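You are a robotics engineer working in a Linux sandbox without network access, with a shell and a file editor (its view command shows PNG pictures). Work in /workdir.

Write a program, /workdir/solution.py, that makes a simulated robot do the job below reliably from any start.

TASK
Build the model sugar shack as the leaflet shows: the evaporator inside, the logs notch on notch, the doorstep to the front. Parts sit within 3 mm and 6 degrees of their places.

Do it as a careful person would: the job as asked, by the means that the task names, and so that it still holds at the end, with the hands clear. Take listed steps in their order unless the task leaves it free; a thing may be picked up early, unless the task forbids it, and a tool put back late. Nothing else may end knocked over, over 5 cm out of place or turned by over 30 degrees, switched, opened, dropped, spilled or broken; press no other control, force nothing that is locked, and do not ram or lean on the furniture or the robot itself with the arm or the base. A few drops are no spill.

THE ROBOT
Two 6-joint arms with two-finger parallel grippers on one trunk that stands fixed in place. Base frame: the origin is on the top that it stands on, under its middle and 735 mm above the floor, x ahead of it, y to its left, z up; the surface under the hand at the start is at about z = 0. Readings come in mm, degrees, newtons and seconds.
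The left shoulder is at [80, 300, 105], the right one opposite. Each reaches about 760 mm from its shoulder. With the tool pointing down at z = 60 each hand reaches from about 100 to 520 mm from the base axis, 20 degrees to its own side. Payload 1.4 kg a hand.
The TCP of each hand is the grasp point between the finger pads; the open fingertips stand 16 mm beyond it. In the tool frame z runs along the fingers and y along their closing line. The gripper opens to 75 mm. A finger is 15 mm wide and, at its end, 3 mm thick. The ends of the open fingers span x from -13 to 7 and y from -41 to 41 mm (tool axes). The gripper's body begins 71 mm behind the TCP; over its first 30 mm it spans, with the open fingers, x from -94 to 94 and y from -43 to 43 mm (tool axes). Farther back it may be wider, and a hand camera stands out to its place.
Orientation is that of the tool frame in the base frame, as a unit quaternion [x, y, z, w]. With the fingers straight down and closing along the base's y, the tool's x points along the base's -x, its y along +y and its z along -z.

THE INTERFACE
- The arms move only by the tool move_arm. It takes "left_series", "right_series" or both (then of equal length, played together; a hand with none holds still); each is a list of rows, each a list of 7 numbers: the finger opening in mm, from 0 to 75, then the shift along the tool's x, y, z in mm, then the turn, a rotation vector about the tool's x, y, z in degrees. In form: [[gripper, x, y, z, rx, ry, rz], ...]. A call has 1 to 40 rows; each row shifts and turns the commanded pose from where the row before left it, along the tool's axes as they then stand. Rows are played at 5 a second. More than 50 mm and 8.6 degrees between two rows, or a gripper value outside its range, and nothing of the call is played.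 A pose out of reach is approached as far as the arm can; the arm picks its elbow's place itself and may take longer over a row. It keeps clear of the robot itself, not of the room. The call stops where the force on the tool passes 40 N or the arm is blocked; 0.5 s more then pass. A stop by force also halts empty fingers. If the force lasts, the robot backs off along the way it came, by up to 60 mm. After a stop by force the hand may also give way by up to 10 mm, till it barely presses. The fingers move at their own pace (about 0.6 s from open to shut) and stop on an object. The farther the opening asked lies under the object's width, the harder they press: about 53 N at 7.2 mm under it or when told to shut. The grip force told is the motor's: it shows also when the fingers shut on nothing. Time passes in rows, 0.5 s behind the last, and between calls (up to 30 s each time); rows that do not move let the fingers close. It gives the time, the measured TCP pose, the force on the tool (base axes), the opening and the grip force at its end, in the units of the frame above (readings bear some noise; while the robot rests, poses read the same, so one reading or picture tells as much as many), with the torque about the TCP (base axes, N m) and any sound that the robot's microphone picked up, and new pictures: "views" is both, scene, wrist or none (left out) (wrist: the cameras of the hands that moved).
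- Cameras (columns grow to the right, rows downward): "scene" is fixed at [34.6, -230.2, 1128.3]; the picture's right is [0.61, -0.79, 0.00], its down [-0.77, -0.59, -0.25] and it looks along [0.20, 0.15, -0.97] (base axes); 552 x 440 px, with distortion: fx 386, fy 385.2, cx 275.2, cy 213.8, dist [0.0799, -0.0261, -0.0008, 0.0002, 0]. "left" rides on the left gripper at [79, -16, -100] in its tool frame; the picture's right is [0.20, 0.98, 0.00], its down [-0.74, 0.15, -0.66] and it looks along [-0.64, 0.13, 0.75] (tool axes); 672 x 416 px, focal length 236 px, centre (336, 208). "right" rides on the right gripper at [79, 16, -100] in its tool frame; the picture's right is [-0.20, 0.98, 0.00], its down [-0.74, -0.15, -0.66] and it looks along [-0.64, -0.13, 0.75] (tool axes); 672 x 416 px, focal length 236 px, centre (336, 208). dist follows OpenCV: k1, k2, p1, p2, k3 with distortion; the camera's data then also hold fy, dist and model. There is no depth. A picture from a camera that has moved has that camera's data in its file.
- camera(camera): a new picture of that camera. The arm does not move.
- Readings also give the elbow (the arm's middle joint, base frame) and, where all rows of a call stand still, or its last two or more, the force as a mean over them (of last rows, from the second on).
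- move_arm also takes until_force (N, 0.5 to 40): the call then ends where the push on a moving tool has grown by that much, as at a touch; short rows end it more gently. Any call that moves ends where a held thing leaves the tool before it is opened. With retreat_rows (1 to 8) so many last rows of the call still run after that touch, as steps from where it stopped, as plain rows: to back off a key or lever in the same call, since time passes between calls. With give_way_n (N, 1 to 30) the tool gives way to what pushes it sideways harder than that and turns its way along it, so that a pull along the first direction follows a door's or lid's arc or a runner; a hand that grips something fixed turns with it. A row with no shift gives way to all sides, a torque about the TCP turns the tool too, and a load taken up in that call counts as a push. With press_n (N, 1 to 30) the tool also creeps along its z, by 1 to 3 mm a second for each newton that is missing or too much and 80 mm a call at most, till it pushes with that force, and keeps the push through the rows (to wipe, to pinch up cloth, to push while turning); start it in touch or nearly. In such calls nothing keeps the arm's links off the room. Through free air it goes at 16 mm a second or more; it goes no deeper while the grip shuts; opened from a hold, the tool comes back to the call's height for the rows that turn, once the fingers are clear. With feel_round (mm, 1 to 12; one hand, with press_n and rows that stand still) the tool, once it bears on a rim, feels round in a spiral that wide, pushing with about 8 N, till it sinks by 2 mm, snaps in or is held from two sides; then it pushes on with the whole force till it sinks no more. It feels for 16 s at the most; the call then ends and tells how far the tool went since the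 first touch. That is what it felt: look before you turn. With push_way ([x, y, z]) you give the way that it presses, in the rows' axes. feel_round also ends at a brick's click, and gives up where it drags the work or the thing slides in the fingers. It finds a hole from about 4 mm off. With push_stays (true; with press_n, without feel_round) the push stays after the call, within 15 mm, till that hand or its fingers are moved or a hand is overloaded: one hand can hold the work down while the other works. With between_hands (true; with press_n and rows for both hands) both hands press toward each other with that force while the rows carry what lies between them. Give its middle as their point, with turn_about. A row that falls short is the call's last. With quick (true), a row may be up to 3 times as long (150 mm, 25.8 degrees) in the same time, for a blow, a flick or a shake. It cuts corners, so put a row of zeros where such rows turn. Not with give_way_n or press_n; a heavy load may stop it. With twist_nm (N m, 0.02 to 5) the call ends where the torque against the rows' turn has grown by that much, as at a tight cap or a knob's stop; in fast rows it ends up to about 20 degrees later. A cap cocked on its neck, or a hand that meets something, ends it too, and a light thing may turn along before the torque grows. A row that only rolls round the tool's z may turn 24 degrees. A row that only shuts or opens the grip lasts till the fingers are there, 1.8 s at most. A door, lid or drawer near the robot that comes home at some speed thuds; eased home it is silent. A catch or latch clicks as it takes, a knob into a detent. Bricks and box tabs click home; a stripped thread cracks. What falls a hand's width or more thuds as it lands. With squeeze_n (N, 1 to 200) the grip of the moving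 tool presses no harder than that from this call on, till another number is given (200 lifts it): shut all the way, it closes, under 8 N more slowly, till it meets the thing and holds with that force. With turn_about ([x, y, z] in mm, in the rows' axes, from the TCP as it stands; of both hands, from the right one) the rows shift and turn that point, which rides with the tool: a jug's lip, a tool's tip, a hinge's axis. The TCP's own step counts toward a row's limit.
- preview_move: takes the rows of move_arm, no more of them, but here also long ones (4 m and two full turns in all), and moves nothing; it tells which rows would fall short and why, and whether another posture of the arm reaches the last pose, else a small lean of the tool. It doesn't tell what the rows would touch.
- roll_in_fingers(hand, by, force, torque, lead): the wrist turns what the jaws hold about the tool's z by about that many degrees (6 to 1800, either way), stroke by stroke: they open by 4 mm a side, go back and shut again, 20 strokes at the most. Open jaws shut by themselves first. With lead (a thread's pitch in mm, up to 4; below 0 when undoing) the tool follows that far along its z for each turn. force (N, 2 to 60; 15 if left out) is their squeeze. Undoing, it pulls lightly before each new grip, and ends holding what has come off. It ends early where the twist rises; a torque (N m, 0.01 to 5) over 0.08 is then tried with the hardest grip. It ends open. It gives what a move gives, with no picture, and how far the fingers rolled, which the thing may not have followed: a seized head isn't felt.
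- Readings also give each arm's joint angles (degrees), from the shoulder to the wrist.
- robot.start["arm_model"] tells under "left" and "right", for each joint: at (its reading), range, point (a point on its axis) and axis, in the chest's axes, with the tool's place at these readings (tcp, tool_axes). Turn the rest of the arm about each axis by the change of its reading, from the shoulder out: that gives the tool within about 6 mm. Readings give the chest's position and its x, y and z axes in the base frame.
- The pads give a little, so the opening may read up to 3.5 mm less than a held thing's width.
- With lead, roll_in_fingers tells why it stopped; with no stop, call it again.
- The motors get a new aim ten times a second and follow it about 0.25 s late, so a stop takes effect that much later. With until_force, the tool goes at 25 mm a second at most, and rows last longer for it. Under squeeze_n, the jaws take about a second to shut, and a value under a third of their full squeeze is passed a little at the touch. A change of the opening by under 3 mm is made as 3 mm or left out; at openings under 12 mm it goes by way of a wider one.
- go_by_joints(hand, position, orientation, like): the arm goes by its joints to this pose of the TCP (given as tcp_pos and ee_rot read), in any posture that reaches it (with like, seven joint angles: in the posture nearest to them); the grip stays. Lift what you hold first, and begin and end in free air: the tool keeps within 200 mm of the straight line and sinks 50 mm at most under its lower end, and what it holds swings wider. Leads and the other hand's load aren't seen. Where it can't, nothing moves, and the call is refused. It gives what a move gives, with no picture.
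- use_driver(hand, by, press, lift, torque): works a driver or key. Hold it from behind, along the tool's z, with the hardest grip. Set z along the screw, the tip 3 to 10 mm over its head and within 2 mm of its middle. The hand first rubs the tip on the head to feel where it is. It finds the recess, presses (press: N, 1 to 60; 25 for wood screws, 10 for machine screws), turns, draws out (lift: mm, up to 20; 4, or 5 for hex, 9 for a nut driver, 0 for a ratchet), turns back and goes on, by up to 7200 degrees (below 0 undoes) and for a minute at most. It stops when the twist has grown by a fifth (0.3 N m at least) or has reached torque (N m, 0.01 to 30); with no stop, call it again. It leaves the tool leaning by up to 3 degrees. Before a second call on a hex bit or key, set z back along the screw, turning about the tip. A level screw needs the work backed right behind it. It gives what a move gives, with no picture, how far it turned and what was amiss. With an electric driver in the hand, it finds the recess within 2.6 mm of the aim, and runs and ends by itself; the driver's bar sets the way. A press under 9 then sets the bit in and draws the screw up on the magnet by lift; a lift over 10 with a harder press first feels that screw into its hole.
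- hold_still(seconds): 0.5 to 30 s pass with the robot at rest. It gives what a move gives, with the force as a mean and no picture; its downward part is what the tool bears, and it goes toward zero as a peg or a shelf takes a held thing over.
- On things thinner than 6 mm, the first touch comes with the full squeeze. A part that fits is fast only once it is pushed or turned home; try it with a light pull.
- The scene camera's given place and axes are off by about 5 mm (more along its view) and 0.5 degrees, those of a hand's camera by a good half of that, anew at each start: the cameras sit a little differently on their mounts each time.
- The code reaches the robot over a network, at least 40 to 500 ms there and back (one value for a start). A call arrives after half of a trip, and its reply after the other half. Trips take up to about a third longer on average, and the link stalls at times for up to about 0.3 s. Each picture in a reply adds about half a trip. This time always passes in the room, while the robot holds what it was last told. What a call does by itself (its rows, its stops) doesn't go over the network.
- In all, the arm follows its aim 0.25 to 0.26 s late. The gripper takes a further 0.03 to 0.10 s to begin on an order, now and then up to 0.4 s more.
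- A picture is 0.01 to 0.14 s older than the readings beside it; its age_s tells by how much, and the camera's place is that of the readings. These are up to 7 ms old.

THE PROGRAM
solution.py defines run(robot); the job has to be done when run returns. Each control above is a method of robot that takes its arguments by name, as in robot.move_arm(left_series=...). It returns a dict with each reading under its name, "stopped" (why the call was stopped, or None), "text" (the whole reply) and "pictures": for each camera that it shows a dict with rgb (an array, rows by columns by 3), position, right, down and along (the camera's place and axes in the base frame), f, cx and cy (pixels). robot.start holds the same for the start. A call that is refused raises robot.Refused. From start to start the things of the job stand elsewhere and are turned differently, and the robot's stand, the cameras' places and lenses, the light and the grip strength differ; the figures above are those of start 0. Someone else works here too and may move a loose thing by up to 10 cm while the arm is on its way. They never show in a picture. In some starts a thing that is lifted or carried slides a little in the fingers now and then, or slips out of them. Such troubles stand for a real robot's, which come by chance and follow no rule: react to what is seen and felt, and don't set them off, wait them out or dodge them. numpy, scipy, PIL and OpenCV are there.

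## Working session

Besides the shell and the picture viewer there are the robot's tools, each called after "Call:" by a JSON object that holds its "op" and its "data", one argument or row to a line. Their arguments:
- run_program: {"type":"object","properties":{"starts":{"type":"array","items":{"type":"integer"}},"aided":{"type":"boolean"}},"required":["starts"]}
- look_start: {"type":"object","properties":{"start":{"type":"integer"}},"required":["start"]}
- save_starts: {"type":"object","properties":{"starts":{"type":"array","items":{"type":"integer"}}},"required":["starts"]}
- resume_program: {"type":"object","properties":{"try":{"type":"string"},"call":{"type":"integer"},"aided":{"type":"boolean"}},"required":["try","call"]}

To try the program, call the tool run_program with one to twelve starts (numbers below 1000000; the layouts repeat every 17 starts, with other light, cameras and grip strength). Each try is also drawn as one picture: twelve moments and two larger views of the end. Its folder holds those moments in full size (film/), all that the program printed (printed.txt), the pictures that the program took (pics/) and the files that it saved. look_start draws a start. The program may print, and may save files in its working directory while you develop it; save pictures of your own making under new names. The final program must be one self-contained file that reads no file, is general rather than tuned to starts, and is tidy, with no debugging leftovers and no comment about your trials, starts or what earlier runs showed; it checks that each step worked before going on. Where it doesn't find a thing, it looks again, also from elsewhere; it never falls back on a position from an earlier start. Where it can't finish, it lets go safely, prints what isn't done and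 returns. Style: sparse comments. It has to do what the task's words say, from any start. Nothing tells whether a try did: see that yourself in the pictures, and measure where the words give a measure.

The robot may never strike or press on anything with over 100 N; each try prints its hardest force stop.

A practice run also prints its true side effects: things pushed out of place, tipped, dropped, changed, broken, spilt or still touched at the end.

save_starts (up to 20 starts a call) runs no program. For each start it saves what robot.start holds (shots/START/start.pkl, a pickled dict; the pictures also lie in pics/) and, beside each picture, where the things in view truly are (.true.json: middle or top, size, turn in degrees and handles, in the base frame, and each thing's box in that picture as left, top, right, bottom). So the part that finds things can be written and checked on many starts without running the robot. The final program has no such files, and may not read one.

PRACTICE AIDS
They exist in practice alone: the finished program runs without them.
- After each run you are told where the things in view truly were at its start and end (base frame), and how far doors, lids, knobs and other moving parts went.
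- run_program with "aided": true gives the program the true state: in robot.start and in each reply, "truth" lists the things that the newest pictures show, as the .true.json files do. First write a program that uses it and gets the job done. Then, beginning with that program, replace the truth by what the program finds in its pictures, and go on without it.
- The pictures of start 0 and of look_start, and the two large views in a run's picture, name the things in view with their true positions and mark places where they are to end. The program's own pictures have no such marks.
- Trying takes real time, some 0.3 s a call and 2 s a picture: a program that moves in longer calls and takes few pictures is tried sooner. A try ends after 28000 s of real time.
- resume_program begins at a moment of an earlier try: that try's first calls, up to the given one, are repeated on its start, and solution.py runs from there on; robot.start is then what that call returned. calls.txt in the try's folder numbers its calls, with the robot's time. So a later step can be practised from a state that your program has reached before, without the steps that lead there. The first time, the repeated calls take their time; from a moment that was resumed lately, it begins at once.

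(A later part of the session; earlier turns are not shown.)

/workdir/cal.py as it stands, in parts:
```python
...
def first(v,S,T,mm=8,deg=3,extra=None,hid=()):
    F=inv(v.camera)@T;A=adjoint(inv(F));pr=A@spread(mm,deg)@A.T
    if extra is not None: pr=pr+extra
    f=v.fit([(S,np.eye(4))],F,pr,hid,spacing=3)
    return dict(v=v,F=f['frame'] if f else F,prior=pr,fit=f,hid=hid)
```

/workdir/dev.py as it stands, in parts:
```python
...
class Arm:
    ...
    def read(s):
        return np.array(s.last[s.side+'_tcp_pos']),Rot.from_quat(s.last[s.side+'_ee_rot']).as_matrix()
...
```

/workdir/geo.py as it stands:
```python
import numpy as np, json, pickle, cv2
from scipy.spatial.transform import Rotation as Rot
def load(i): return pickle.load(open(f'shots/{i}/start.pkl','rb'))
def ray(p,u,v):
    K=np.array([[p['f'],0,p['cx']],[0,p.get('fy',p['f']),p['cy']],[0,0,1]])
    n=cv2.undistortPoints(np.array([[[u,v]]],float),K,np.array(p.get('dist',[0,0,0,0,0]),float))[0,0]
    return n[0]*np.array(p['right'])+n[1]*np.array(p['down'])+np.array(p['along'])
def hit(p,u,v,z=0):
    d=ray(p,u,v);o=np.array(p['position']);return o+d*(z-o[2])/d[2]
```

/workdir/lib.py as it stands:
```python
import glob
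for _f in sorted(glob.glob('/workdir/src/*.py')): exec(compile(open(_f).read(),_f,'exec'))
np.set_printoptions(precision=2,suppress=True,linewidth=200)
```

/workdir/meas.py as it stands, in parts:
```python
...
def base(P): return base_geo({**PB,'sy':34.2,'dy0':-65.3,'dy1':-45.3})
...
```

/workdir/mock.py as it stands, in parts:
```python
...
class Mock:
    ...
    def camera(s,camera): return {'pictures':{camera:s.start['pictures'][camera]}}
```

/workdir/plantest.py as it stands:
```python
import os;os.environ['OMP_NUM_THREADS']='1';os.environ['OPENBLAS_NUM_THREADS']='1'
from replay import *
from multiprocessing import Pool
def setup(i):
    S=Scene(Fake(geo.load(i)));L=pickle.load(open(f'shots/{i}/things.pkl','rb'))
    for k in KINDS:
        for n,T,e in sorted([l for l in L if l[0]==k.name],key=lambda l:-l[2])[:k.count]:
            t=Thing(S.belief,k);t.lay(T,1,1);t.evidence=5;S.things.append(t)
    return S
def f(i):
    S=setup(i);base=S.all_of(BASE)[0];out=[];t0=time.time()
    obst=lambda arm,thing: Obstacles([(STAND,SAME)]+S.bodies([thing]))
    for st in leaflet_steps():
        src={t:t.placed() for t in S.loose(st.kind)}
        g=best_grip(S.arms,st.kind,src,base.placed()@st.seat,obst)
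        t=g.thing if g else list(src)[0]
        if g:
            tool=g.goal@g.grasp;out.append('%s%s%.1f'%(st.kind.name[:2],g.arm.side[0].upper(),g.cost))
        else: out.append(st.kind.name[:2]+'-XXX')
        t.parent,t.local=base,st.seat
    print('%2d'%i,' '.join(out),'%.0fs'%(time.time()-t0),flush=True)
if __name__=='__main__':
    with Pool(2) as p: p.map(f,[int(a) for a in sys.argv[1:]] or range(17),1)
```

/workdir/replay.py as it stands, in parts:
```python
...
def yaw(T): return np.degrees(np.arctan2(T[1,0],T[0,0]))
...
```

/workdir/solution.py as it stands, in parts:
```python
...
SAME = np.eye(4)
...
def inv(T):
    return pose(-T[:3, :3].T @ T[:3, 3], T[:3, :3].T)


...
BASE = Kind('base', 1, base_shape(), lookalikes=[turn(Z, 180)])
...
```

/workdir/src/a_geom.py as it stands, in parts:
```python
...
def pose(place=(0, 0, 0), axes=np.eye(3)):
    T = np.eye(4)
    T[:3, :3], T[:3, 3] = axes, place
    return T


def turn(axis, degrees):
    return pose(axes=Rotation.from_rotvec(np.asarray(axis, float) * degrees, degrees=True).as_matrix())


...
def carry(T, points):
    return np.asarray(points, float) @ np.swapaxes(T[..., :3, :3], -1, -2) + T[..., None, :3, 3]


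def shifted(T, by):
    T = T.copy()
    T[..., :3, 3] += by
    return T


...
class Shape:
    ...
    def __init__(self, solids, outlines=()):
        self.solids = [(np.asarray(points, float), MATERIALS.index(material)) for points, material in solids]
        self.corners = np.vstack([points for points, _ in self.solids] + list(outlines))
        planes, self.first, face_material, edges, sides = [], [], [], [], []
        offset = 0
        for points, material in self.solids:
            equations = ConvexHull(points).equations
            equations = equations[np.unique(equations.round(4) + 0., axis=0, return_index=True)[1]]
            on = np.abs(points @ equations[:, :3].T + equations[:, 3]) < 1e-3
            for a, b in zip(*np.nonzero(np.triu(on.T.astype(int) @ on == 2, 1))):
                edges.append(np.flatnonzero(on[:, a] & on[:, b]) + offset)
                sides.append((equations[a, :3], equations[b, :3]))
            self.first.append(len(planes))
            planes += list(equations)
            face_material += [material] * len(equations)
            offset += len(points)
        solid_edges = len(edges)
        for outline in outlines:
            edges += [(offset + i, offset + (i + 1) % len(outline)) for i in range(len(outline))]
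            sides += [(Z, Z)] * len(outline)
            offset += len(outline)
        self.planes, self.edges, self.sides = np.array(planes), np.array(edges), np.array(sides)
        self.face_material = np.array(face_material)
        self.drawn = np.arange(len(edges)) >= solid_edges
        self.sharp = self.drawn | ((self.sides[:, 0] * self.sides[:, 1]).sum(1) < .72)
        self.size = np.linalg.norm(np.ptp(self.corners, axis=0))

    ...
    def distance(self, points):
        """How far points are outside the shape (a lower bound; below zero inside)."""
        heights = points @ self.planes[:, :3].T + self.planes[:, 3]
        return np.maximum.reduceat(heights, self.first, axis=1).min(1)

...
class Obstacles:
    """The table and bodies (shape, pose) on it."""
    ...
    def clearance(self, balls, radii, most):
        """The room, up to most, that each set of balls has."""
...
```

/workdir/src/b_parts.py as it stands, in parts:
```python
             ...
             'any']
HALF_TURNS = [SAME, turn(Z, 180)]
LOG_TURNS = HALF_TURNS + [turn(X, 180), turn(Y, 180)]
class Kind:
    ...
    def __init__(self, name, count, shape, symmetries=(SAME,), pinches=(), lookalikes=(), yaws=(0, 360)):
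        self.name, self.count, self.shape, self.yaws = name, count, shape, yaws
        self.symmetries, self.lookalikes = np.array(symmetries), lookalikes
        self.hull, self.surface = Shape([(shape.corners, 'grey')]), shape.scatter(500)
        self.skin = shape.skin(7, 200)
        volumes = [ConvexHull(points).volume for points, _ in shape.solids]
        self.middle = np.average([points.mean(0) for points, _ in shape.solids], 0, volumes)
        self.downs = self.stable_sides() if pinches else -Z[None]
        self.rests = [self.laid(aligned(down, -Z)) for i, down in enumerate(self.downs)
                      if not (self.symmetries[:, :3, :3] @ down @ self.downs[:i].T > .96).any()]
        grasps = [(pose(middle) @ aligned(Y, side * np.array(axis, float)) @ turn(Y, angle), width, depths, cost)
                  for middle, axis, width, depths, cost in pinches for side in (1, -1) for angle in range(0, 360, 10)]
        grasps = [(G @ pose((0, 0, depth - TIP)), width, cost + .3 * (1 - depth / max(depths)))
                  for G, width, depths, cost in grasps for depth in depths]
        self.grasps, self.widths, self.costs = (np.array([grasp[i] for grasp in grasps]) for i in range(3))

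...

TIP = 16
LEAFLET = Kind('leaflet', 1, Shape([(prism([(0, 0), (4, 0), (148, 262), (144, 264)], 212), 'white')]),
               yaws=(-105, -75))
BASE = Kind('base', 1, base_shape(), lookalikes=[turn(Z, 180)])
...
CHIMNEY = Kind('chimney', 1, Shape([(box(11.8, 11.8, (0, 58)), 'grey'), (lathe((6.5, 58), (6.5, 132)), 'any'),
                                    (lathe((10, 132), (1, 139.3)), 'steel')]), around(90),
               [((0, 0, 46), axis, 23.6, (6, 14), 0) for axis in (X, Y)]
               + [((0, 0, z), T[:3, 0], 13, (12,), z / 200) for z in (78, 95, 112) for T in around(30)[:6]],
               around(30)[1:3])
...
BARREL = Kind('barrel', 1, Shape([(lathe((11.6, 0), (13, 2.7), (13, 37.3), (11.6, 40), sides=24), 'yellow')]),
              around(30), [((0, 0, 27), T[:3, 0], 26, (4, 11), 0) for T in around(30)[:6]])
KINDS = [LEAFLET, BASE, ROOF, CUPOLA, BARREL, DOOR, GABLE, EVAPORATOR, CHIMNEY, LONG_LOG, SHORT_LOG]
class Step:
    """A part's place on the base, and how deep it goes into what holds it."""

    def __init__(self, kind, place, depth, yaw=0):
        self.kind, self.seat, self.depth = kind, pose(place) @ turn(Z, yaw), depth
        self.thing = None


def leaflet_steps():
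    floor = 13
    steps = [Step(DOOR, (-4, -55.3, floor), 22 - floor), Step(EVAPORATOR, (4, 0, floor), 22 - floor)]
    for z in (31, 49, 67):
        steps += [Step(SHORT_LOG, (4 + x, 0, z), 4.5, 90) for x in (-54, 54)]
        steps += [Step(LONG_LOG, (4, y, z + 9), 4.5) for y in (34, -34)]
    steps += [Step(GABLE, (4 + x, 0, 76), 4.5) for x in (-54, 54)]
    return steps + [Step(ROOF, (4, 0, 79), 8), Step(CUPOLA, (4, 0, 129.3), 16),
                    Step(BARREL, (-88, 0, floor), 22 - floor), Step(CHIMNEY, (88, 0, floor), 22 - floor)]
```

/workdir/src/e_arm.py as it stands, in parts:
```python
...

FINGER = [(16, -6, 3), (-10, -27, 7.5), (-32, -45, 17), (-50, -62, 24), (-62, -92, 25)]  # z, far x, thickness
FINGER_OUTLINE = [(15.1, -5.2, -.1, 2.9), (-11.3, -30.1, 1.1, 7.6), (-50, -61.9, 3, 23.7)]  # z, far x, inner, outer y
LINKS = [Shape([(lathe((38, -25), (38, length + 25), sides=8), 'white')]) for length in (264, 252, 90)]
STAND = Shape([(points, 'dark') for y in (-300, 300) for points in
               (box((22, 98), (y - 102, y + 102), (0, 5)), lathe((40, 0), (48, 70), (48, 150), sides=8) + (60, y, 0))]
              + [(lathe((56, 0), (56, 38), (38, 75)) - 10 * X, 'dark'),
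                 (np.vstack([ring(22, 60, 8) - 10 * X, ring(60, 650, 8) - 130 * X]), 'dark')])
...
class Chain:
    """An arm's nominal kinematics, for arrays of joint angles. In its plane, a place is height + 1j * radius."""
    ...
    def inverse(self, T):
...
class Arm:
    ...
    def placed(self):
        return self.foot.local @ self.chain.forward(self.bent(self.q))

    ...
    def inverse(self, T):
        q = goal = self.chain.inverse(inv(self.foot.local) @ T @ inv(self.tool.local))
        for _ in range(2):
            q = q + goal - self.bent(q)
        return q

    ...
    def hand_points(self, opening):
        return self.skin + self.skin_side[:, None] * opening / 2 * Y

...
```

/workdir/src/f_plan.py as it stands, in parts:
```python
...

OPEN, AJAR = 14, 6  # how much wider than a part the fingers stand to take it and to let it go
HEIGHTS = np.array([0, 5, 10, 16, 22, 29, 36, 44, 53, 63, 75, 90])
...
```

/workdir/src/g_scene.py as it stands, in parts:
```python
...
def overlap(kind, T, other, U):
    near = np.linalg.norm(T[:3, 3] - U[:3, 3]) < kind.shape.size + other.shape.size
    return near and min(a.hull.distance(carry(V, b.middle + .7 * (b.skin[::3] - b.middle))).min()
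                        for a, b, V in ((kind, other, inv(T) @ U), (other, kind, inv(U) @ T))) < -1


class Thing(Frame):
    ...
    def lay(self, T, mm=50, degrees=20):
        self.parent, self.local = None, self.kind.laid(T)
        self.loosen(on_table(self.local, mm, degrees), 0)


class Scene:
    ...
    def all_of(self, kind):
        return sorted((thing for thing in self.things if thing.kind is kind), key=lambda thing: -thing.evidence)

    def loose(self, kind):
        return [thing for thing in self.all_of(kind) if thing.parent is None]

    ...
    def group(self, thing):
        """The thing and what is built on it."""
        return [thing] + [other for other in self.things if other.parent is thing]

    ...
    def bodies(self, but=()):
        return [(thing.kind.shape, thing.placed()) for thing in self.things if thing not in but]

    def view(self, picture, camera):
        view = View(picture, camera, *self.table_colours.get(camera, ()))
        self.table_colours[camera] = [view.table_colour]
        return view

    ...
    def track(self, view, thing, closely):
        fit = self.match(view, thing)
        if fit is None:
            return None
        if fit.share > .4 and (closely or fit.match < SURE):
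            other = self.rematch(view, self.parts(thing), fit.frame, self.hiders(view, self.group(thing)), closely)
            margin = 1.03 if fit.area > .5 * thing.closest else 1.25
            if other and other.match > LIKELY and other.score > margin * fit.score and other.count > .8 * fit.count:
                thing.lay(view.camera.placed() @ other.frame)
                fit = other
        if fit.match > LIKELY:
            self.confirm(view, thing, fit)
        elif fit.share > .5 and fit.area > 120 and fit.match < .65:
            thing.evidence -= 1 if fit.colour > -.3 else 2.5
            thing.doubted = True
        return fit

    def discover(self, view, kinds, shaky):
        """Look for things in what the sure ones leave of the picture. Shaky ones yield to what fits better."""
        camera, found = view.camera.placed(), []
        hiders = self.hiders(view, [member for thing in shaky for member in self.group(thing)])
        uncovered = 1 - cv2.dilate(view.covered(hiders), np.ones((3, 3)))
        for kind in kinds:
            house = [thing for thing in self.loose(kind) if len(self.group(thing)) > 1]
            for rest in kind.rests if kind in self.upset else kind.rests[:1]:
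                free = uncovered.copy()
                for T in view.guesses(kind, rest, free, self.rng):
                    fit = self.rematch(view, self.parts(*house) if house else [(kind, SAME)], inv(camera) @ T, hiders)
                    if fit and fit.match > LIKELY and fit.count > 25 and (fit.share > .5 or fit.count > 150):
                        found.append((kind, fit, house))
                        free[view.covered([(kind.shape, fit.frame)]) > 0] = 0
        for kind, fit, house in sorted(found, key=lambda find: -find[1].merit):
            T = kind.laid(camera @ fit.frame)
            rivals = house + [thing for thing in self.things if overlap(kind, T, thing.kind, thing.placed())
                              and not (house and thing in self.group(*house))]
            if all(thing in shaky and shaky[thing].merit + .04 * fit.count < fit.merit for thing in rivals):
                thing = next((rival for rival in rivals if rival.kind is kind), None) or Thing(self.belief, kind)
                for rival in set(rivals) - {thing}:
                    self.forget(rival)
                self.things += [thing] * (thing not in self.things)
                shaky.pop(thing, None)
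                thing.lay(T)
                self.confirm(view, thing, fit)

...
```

```bash
cd /workdir && python3 - <<'E'
s=open('src/f_plan.py').read()
s=s[:s.index("OPEN, AJAR")]+'''TAKING, LEAVING = np.array([20, 15, 11]), np.array([18, 11, 6])  # how much wider than a part the fingers may stand
HEIGHTS = np.array([0, 5, 10, 16, 22, 29, 36, 44, 53, 63, 75, 90])


def way_out(tools):
    """The direction nearest to straight up in which open fingers slide off a part."""
    up = Z - tools[..., :3, 1] * tools[..., 2:3, 1]
    return up / (np.linalg.norm(up, axis=-1, keepdims=True) + 1e-9)


def way_in(heights, away):
    """Offsets of a carried part from its place: straight up, then aside as well."""
    return np.multiply.outer(heights, Z) + np.multiply.outer(np.clip(np.subtract(heights, 14) * .7, 0, 10), away)


def reach_costs(arm, tools):
    """How awkward each tool pose is for the arm (inf if it is out of reach)."""
    costs = np.full(len(tools), np.inf)
    down = np.flatnonzero((tools[:, 2, 2] < -.15) & (abs(tools[:, 2, 1]) < .72))
    tools = tools[down]
    leeway = arm.chain.leeway(arm.inverse(np.array([tools, shifted(tools, 25 * way_out(tools))]))).min(0)
    cost = np.arccos(-tools[:, 2, 2].clip(-1, 1)) ** 2 + 3 * abs(tools[:, 2, 1]) + 1.5 * np.maximum(1 - leeway / 14, 0)
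    costs[down] = np.where(leeway > 3.5, cost, np.inf)
    return costs


def free_height(rooms, clear, leeway):
    """Index of the first height from which the arm can travel freely, and the least room up to there."""
    free = np.flatnonzero((rooms > 8.5) & clear & (np.minimum.accumulate(leeway) > 2.5) & (HEIGHTS > 20))
    return (free[0], rooms[:free[0] + 1].min()) if len(free) else (0, 0)


def access(arm, kind, T, grasp, openings, obstacles, away=0 * Z):
    """How a hand gets to and from a part at T, empty and laden, with the most room."""
    tools, best = np.tile(T @ grasp, (len(HEIGHTS), 1, 1)), Fit(room=0, cost=np.inf)
    if arm.clearance(arm.inverse(tools[:1]), obstacles, openings[-1], most=2)[0] < 1.5:
        return best
    laden = shifted(tools, way_in(HEIGHTS, away))
    q = arm.inverse(laden)
    lift, most = free_height(arm.clearance(q, obstacles, openings[-1] - 6, most=10),
                             obstacles.clearance(carry(laden @ inv(grasp), kind.skin), 0, 10) > 8.5, arm.chain.leeway(q))
    top = carry(T, kind.shape.corners)[:, 2].max()
    for way in [way_out(tools[0])] + [-tools[0, :3, 2]] * bool(tools[0, 2, 2] > -.9) if most > 1.5 else ():
        empty = shifted(tools, HEIGHTS[:, None] * way)
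        q = arm.inverse(empty)
        for opening in np.minimum(openings, 75):
            points = carry(inv(T) @ empty, arm.hand_points(opening)).reshape(-1, 3)
            beside = (kind.shape.distance(points).reshape(len(HEIGHTS), -1) - arm.padding).min(1)
            rise, room = free_height(np.minimum(arm.clearance(q, obstacles, opening, most=10), beside),
                                     (empty[:, 2, 3] - TIP > top + 4) | (HEIGHTS > 50), arm.chain.leeway(q))
            room = min(room, most)
            if room > max(best.room + .2, 1.5):
                best = Fit(room=room, cost=2 * max(1 - room / 6, 0) ** 2, opening=opening, way=way,
                           rise=HEIGHTS[rise], lift=HEIGHTS[lift])
            if room < beside.min() - .1 or room > 6:
                continue
            break
        if best.room > 3:
            break
    return best


def best_grip(arms, kind, sources, goal, obstacles, away=0 * Z, limit=np.inf):
    """The best arm and grasp to carry one of the things (thing: pose) to the goal; None if there is none."""
    options, best, things, around = [], None, list(sources), cache(obstacles)
    for a, arm in enumerate(arms):
        picks = np.array([reach_costs(arm, T @ kind.grasps) + kind.costs for T in sources.values()])
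        if picks.min() < limit:
            costs = picks[:, None] + [reach_costs(arm, goal @ S @ kind.grasps) for S in kind.symmetries]
            where = np.argwhere(costs < limit)
            options += [np.c_[costs[tuple(where.T)], np.full(len(where), a), where]]
    options = np.vstack(options or [np.zeros((0, 5))])

    @cache
    def picking(a, i, k):
        return access(arms[a], kind, sources[things[i]], kind.grasps[k], kind.widths[k] + TAKING,
                      around(arms[a], things[i]), away * (things[i].parent is not None)).cost

    @cache
    def putting(a, s, k):
        return access(arms[a], kind, goal @ kind.symmetries[s], kind.grasps[k], kind.widths[k] + LEAVING,
                      around(arms[a], things[0] if len(things) == 1 else None), away).cost

    for cost, *indices in options[np.argsort(options[:, 0])[:5000]]:
        a, i, s, k = map(int, indices)
        if cost >= limit:
            break
        cost += putting(a, s, k)
        if cost < limit:
            cost += picking(a, i, k)
        if cost < limit:
            limit = cost - .1
            best = Fit(cost=cost, arm=arms[a], thing=things[i], grasp=kind.grasps[k], width=kind.widths[k])
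    return best
'''
s=s.replace("""            if room < beside.min() - .1 or room > 6:
                continue
            break
""","""            if room > min(beside.min() - .1, 6):
                break
""")
open('src/f_plan.py','w').write(s)
s=open('src/b_parts.py').read()
s=s.replace("""    \"\"\"A part's place on the base, and how deep it goes into what holds it.\"\"\"

    def __init__(self, kind, place, depth, yaw=0):
        self.kind, self.seat, self.depth = kind, pose(place) @ turn(Z, yaw), depth
""","""    \"\"\"A part's place on the base, how deep it goes into what holds it, and from which side it comes.\"\"\"

    def __init__(self, kind, place, depth, yaw=0, away=0 * Z):
        self.kind, self.seat, self.depth, self.away = kind, pose(place) @ turn(Z, yaw), depth, away
""")
s=s.replace("Step(BARREL, (-88, 0, floor), 22 - floor), Step(CHIMNEY, (88, 0, floor), 22 - floor)]","Step(BARREL, (-88, 0, floor), 22 - floor, away=-X),\n                    Step(CHIMNEY, (88, 0, floor), 22 - floor, away=X)]")
open('src/b_parts.py','w').write(s)
s=open('plantest.py').read()
s=s.replace("base.placed()@st.seat,obst)","base.placed()@st.seat,obst,base.placed()[:3,:3]@st.away)").replace("tool=g.goal@g.grasp;","")
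open('plantest.py','w').write(s)
s=open('src/g_scene.py').read()
s=s.replace("""            if other and other.match > LIKELY and other.score > margin * fit.score and other.count > .8 * fit.count:
                thing.lay(view.camera.placed() @ other.frame)
                fit = other
""","""            if other and other.match > LIKELY and other.score > margin * fit.score and other.count > .8 * fit.count:
                T = view.camera.placed() @ other.frame
                if not self.in_the_way(thing.kind, T, self.group(thing)):
                    thing.lay(T)
                    fit = other
""")
s=s.replace("""            rivals = house + [thing for thing in self.things if overlap(kind, T, thing.kind, thing.placed())
                              and not (house and thing in self.group(*house))]
""","""            rivals = house + self.in_the_way(kind, T, self.group(*house) if house else ())
""")
s=s.replace("""    def view(self, picture""","""    def in_the_way(self, kind, T, but=()):
        return [thing for thing in self.things if thing not in but and overlap(kind, T, thing.kind, thing.placed())]

    def view(self, picture""")
open('src/g_scene.py','w').write(s)
E
time python3 plantest.py
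```

```text
 1 doL0.0 evL0.1 shL0.2 shL0.3 loL0.8 loL1.1 shL0.2 shL0.3 loL0.3 loL0.7 shL0.3 shL0.5 loL0.5 loL0.4 ga-XXX ga-XXX ro-XXX cuR3.1 baL0.6 chR2.5 7s
 0 doR0.1 evR0.4 shL0.3 shL0.2 loL0.7 loL1.3 shL0.2 shL0.3 loL0.2 loL0.7 shL0.3 shL0.5 loL0.3 loL0.4 gaR0.2 gaR0.5 roL0.5 cuR2.2 baR0.7 ch-XXX 9s
 3 doR0.2 evL0.4 shL0.3 shL0.3 loL0.7 loL1.3 shL0.2 shL0.3 loL0.3 loL0.7 shL0.3 shL0.5 loL0.3 loL0.6 gaL0.1 gaR1.0 roL0.5 cuL1.5 baR0.7 ch-XXX 8s
 2 doL0.1 evL0.6 shL0.3 shL0.2 loL0.7 loL1.0 shL0.3 shL0.2 loL0.2 loL0.6 shL0.4 shL0.7 loL0.3 loL0.4 gaR0.7 ga-XXX roR1.0 cuL2.1 baR0.8 ch-XXX 11s
 4 doR0.0 evR0.1 shL0.3 shL0.3 loL0.7 loL1.0 shL0.3 shL0.3 loL0.2 loL0.9 shL0.5 shL0.5 loL0.3 loL1.1 gaR0.4 ga-XXX roR0.3 cuR1.5 baR1.4 chR2.4 11s
 5 doR0.0 evR0.1 shL0.3 shL0.2 loL0.7 loL1.1 shL0.2 shL0.2 loL0.3 loL0.7 shL0.2 shL0.7 loL0.3 loL0.6 gaR1.5 ga-XXX roL0.2 cuR1.5 baL1.6 chR1.7 11s
 6 doR0.1 evR0.4 shL0.3 shL0.3 loL0.7 loL1.3 shL0.2 shL0.4 loL0.3 loL0.8 shL0.3 shL0.5 loL0.3 loL0.7 gaR0.2 ga-XXX roR0.6 cuL1.8 baR0.8 ch-XXX 9s
 7 doR0.0 evR0.1 shL0.2 shL0.2 loL0.7 loL1.3 shL0.2 shL0.3 loL0.3 loL0.7 shL0.2 shL0.8 loL0.3 loL0.4 gaR0.2 gaR1.3 ro-XXX cuL1.5 baR0.8 ch-XXX 10s
 8 doR0.1 evR0.1 shL0.3 shL0.2 loL0.7 loL1.3 shL0.2 shL0.2 loL0.2 loL0.8 shL0.4 shL0.3 loL0.3 loL0.7 gaR0.5 ga-XXX roR0.4 cuL1.5 baR0.7 chR2.7 11s
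 9 doR0.4 evR0.3 shL0.5 shL0.3 loR0.9 loL1.3 shL0.5 shL0.3 loL0.5 loL0.8 shL0.5 sh-XXX loL0.5 loL0.7 gaR0.2 ga-XXX roR0.5 cuL1.8 ba-XXX chR0.9 13s
10 doL0.2 evR0.9 shL0.2 shL0.2 loL0.7 loL1.0 shL0.3 shL0.2 loL0.3 loL0.6 shL0.3 shL0.3 loL0.3 loL1.2 gaR0.7 ga-XXX roL1.0 cuR2.2 ba-XXX chR2.2 11s
11 doL0.0 evL0.4 shL0.2 shL0.3 loL0.8 loL1.1 shL0.2 shL0.3 loL0.3 loL0.5 shL0.3 shL0.3 loL0.5 loL0.9 gaL0.1 gaR0.3 roR0.5 cuR1.8 baL0.6 chR2.6 10s
12 doL0.0 evL0.4 shL0.2 shL0.3 loL0.8 loL1.1 shL0.2 shL0.3 loL0.3 loL0.7 shL0.3 shL0.3 loL0.5 loL0.8 gaR1.3 ga-XXX ro-XXX cuL1.8 baL0.7 chR2.5 9s
13 doR0.7 evR0.1 shL0.7 shL2.5 loR0.8 loR1.3 shL0.6 sh-XXX loR0.3 loR0.8 shL0.9 shL3.9 loL1.2 loL1.1 gaR0.2 ga-XXX roR1.0 cuR2.2 baL0.8 chR0.9 9s
14 doR0.0 evR0.3 shR0.3 shR1.1 loR0.7 loR1.3 shL0.9 shL1.4 loR0.3 loR1.1 shL0.9 shL1.4 loR1.4 loR1.2 gaR0.2 gaR1.3 roR0.2 cuR1.5 baR1.0 chR2.4 10s
15 do-XXX evR0.4 shL0.5 shL0.2 loL0.8 loL1.3 shL0.9 shL0.3 loL0.3 loL0.8 shL1.3 shL0.3 loL0.4 loL0.7 gaR0.2 gaR0.5 ro-XXX cu-XXX baR0.6 chL5.3 9s
16 doR0.0 evR0.1 shL0.3 shL0.2 loL0.7 loL1.1 shL0.2 shL0.2 loL0.2 loL0.5 shL0.3 shL0.9 loL0.2 loL0.4 gaR0.2 gaR0.2 roL0.5 cu-XXX baL0.6 ch-XXX 9s
real	1m28.917s
user	2m49.024s
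sys	0m0.256s
```

```bash
cd /workdir && cat > t20.py <<'E'
from plantest import *
i=int(sys.argv[1]);S=setup(i);base=S.all_of(BASE)[0];print(base.placed()[:2,3],yaw(base.placed()))
obst=lambda arm,thing: Obstacles([(STAND,SAME)]+S.bodies([thing]))
for st in leaflet_steps():
    t=S.loose(st.kind)[0]
    if st.kind.name in sys.argv[2:]:
        k=st.kind;print(k.name,t.placed()[:2,3],yaw(t.placed()));away=base.placed()[:3,:3]@st.away
        for arm in S.arms:
            pick=reach_costs(arm,t.placed()@k.grasps)
            for s,Sy in enumerate(k.symmetries):
                G=base.placed()@st.seat@Sy;put=reach_costs(arm,G@k.grasps);c=pick+put+k.costs
                for j in np.argsort(c)[:2]:
                    if c[j]<9: print(arm.side,s,j,k.grasps[j][:3,3],'%.2f %.2f %.2f'%(pick[j],put[j],k.costs[j]),'tilt %.0f'%np.degrees(np.arccos(-k.grasps[j][2,2])),access(arm,k,t.placed(),k.grasps[j],k.widths[j]+TAKING,obst(arm,t)).room,access(arm,k,G,k.grasps[j],k.widths[j]+LEAVING,obst(arm,t),away).room)
    t.parent,t.local=base,st.seat
E
python3 t20.py 3 cupola chimney; python3 -c "
from lib import *
import geo
st=geo.load(0);print(Chain(st['arm_model']['left'],np.array(st['chest position'])).limits)"
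```

```text
[353.99  81.62] -6.3095715083589035
cupola [94.55 53.71] 129.98249040029305
left 1 141 [ 1.37  0.   22.76] 0.12 0.12 0.00 tilt 20 2.708081578360513 2.4687252593596867
left 1 140 [ 3.08  0.   27.46] 0.12 0.12 0.12 tilt 20 2.7121350805344875 2.4693784153282508
right 0 27 [-3.06  0.   21.57] 0.76 1.04 0.00 tilt 50 0 2.3674438501713304
right 0 26 [-6.89  0.   24.79] 0.76 1.23 0.12 tilt 50 2.265313913448189 2.466121446420985
chimney [ 393.05 -331.06] -161.59608336599192
left 2 407 [ 1.88 -3.26 79.37] 1.49 1.49 0.39 tilt 70 4.185834486737394 0
left 2 839 [ 1.88 -3.26 96.37] 1.80 1.49 0.47 tilt 70 3.814229327526965 0
left 3 95 [-0.   -1.88 46.68] 1.49 1.49 0.00 tilt 70 0 0
left 3 94 [-0.   -9.4  49.42] 1.49 1.49 0.17 tilt 70 0 0
right 0 101 [-0.   -1.29 47.53] 0.49 0.49 0.00 tilt 40 0 0
right 0 100 [-0.   -6.43 53.66] 0.49 0.49 0.17 tilt 40 0 0
right 2 281 [ 1.29  0.   47.53] 0.49 0.61 0.00 tilt 40 0 0
right 2 280 [ 6.43  0.   53.66] 0.49 0.69 0.17 tilt 40 0 0
right 3 281 [ 1.29  0.   47.53] 0.49 0.49 0.00 tilt 40 0 0
right 3 101 [-0.   -1.29 47.53] 0.49 0.61 0.00 tilt 40 0 0
[[-148.  173.]
 [ -88.  118.]
 [   2.  175.]
 [ -88.   88.]
 [   2.  178.]
 [-118.  118.]]
```

```bash
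cd /workdir && python3 - <<'E'
s=open('src/a_geom.py').read()
s=s.replace("""        self.face_material = np.array(face_material)
""","""        self.face_material = np.array(face_material)
        boxes = [np.c_[np.r_[np.eye(3), -np.eye(3)], np.r_[-points.max(0), points.min(0)]] for points, _ in self.solids]
        self.walls = np.vstack([np.r_[a, b] for a, b in zip(np.split(self.planes, self.first[1:]), boxes)])
""")
s=s.replace("""        heights = points @ self.planes[:, :3].T + self.planes[:, 3]
        return np.maximum.reduceat(heights, self.first, axis=1).min(1)""","""        heights = self.walls[:, :3] @ points.T + self.walls[:, 3:]
        return np.min([part.max(0) for part in np.split(heights, self.first[1:] + 6 * np.arange(1, len(self.first)))], 0)""")
open('src/a_geom.py','w').write(s)
s=open('src/b_parts.py').read()
s=s.replace("+ [((0, 0, z), T[:3, 0], 13, (12,), z / 200) for z in (78, 95, 112) for T in around(30)[:6]],","+ [((0, 0, z), T[:3, 0], width, (6, 12), cost) for T in around(15)[:12]\n                  for z, width, cost in ((80, 13, .3), (100, 13, .4), (112, 13, .5), (120, 13, .5), (132, 20, 1.5))],")
s=s.replace("""        self.grasps, self.widths, self.costs =""","""        inner_faces = np.array([(x, y, z) for z, far, _ in FINGER for x in (far, far / 2, 7) for y in (-.5, .5)])
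        inner_faces = np.vstack(np.linspace(inner_faces[:-6], inner_faces[6:], 9))
        grasps = [(G, width, cost) for G, width, cost in grasps
                  if shape.distance(carry(G, inner_faces * (1, width, 1))).min() > -.5]
        self.grasps, self.widths, self.costs =""")
s=s.replace("TIP = 16\n","")
s=s.replace("HALF_TURNS = [SAME","TIP = 16\nFINGER = [(TIP, -6, 3), (-10, -27, 7.5), (-32, -45, 17), (-50, -62, 24), (-62, -92, 25)]  # z, far x, thickness\nHALF_TURNS = [SAME",1)
open('src/b_parts.py','w').write(s)
s=open('src/e_arm.py').read()
s=s.replace("FINGER = [(16, -6, 3), (-10, -27, 7.5), (-32, -45, 17), (-50, -62, 24), (-62, -92, 25)]  # z, far x, thickness\n","")
open('src/e_arm.py','w').write(s)
E
time python3 -c "
from lib import *
print([(k.name,len(k.grasps)) for k in KINDS])"; time python3 plantest.py | awk '{print $1,$2,$(NF-6),$(NF-5),$(NF-4),$(NF-3),$(NF-2),$(NF-1),$NF}'
```

```text
[('leaflet', 0), ('base', 0), ('roof', 60), ('cupola', 144), ('barrel', 864), ('door', 244), ('gable', 432), ('evaporator', 288), ('chimney', 6460), ('long log', 12096), ('short log', 5184)]
1 doL0.0 ga-XXX ga-XXX ro-XXX cuR2.4 baL0.6 chR1.2 7s
0 doR0.1 gaR0.2 gaR0.5 roL0.5 cuR1.0 baR0.5 chR2.6 9s
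3 doR0.2 gaL0.1 gaR1.0 roL0.5 cuL0.3 baR0.5 chR2.6 7s
2 doL0.1 gaR0.7 ga-XXX roR1.0 cuL0.9 baR0.8 chR3.0 10s
4 doR0.0 gaR0.4 ga-XXX roR0.3 cuR0.3 baR1.4 chR0.8 11s
5 doR0.0 gaR1.5 ga-XXX roL0.2 cuR0.3 baL1.6 chR1.0 10s
6 doR0.1 gaR0.2 ga-XXX roR0.6 cuL0.6 baR0.8 chR2.6 8s
7 doR0.0 gaR0.2 gaR1.3 ro-XXX cuL0.3 baR0.8 chR1.5 9s
8 doR0.1 gaR0.2 ga-XXX roR0.4 cuL0.3 baR0.5 chR1.1 8s
9 doR0.4 gaR0.2 ga-XXX roR0.5 cuL0.6 ba-XXX chR0.8 12s
10 doL0.2 gaR0.7 ga-XXX roL1.0 cuR1.0 ba-XXX chR1.0 10s
11 doL0.0 gaL0.1 gaR0.3 roR0.5 cuR0.6 baL0.5 chR1.0 9s
12 doL0.0 gaR1.3 ga-XXX roR1.7 cuL0.6 baL0.5 chR1.0 8s
13 doR0.7 gaR0.2 ga-XXX roR1.0 cuR1.0 baL0.8 chR0.9 9s
14 doR0.0 gaR0.2 gaR1.1 roR0.2 cuR0.3 baR1.0 chR0.8 8s
15 do-XXX gaR0.2 gaR0.5 ro-XXX cu-XXX baR0.6 chR2.7 8s
16 doR0.0 gaR0.2 gaR0.2 roL0.5 cu-XXX baL0.6 chR1.8 8s
real	0m2.150s
user	0m2.467s
sys	0m0.092s

real	1m19.206s
user	2m31.893s
sys	0m0.255s
```

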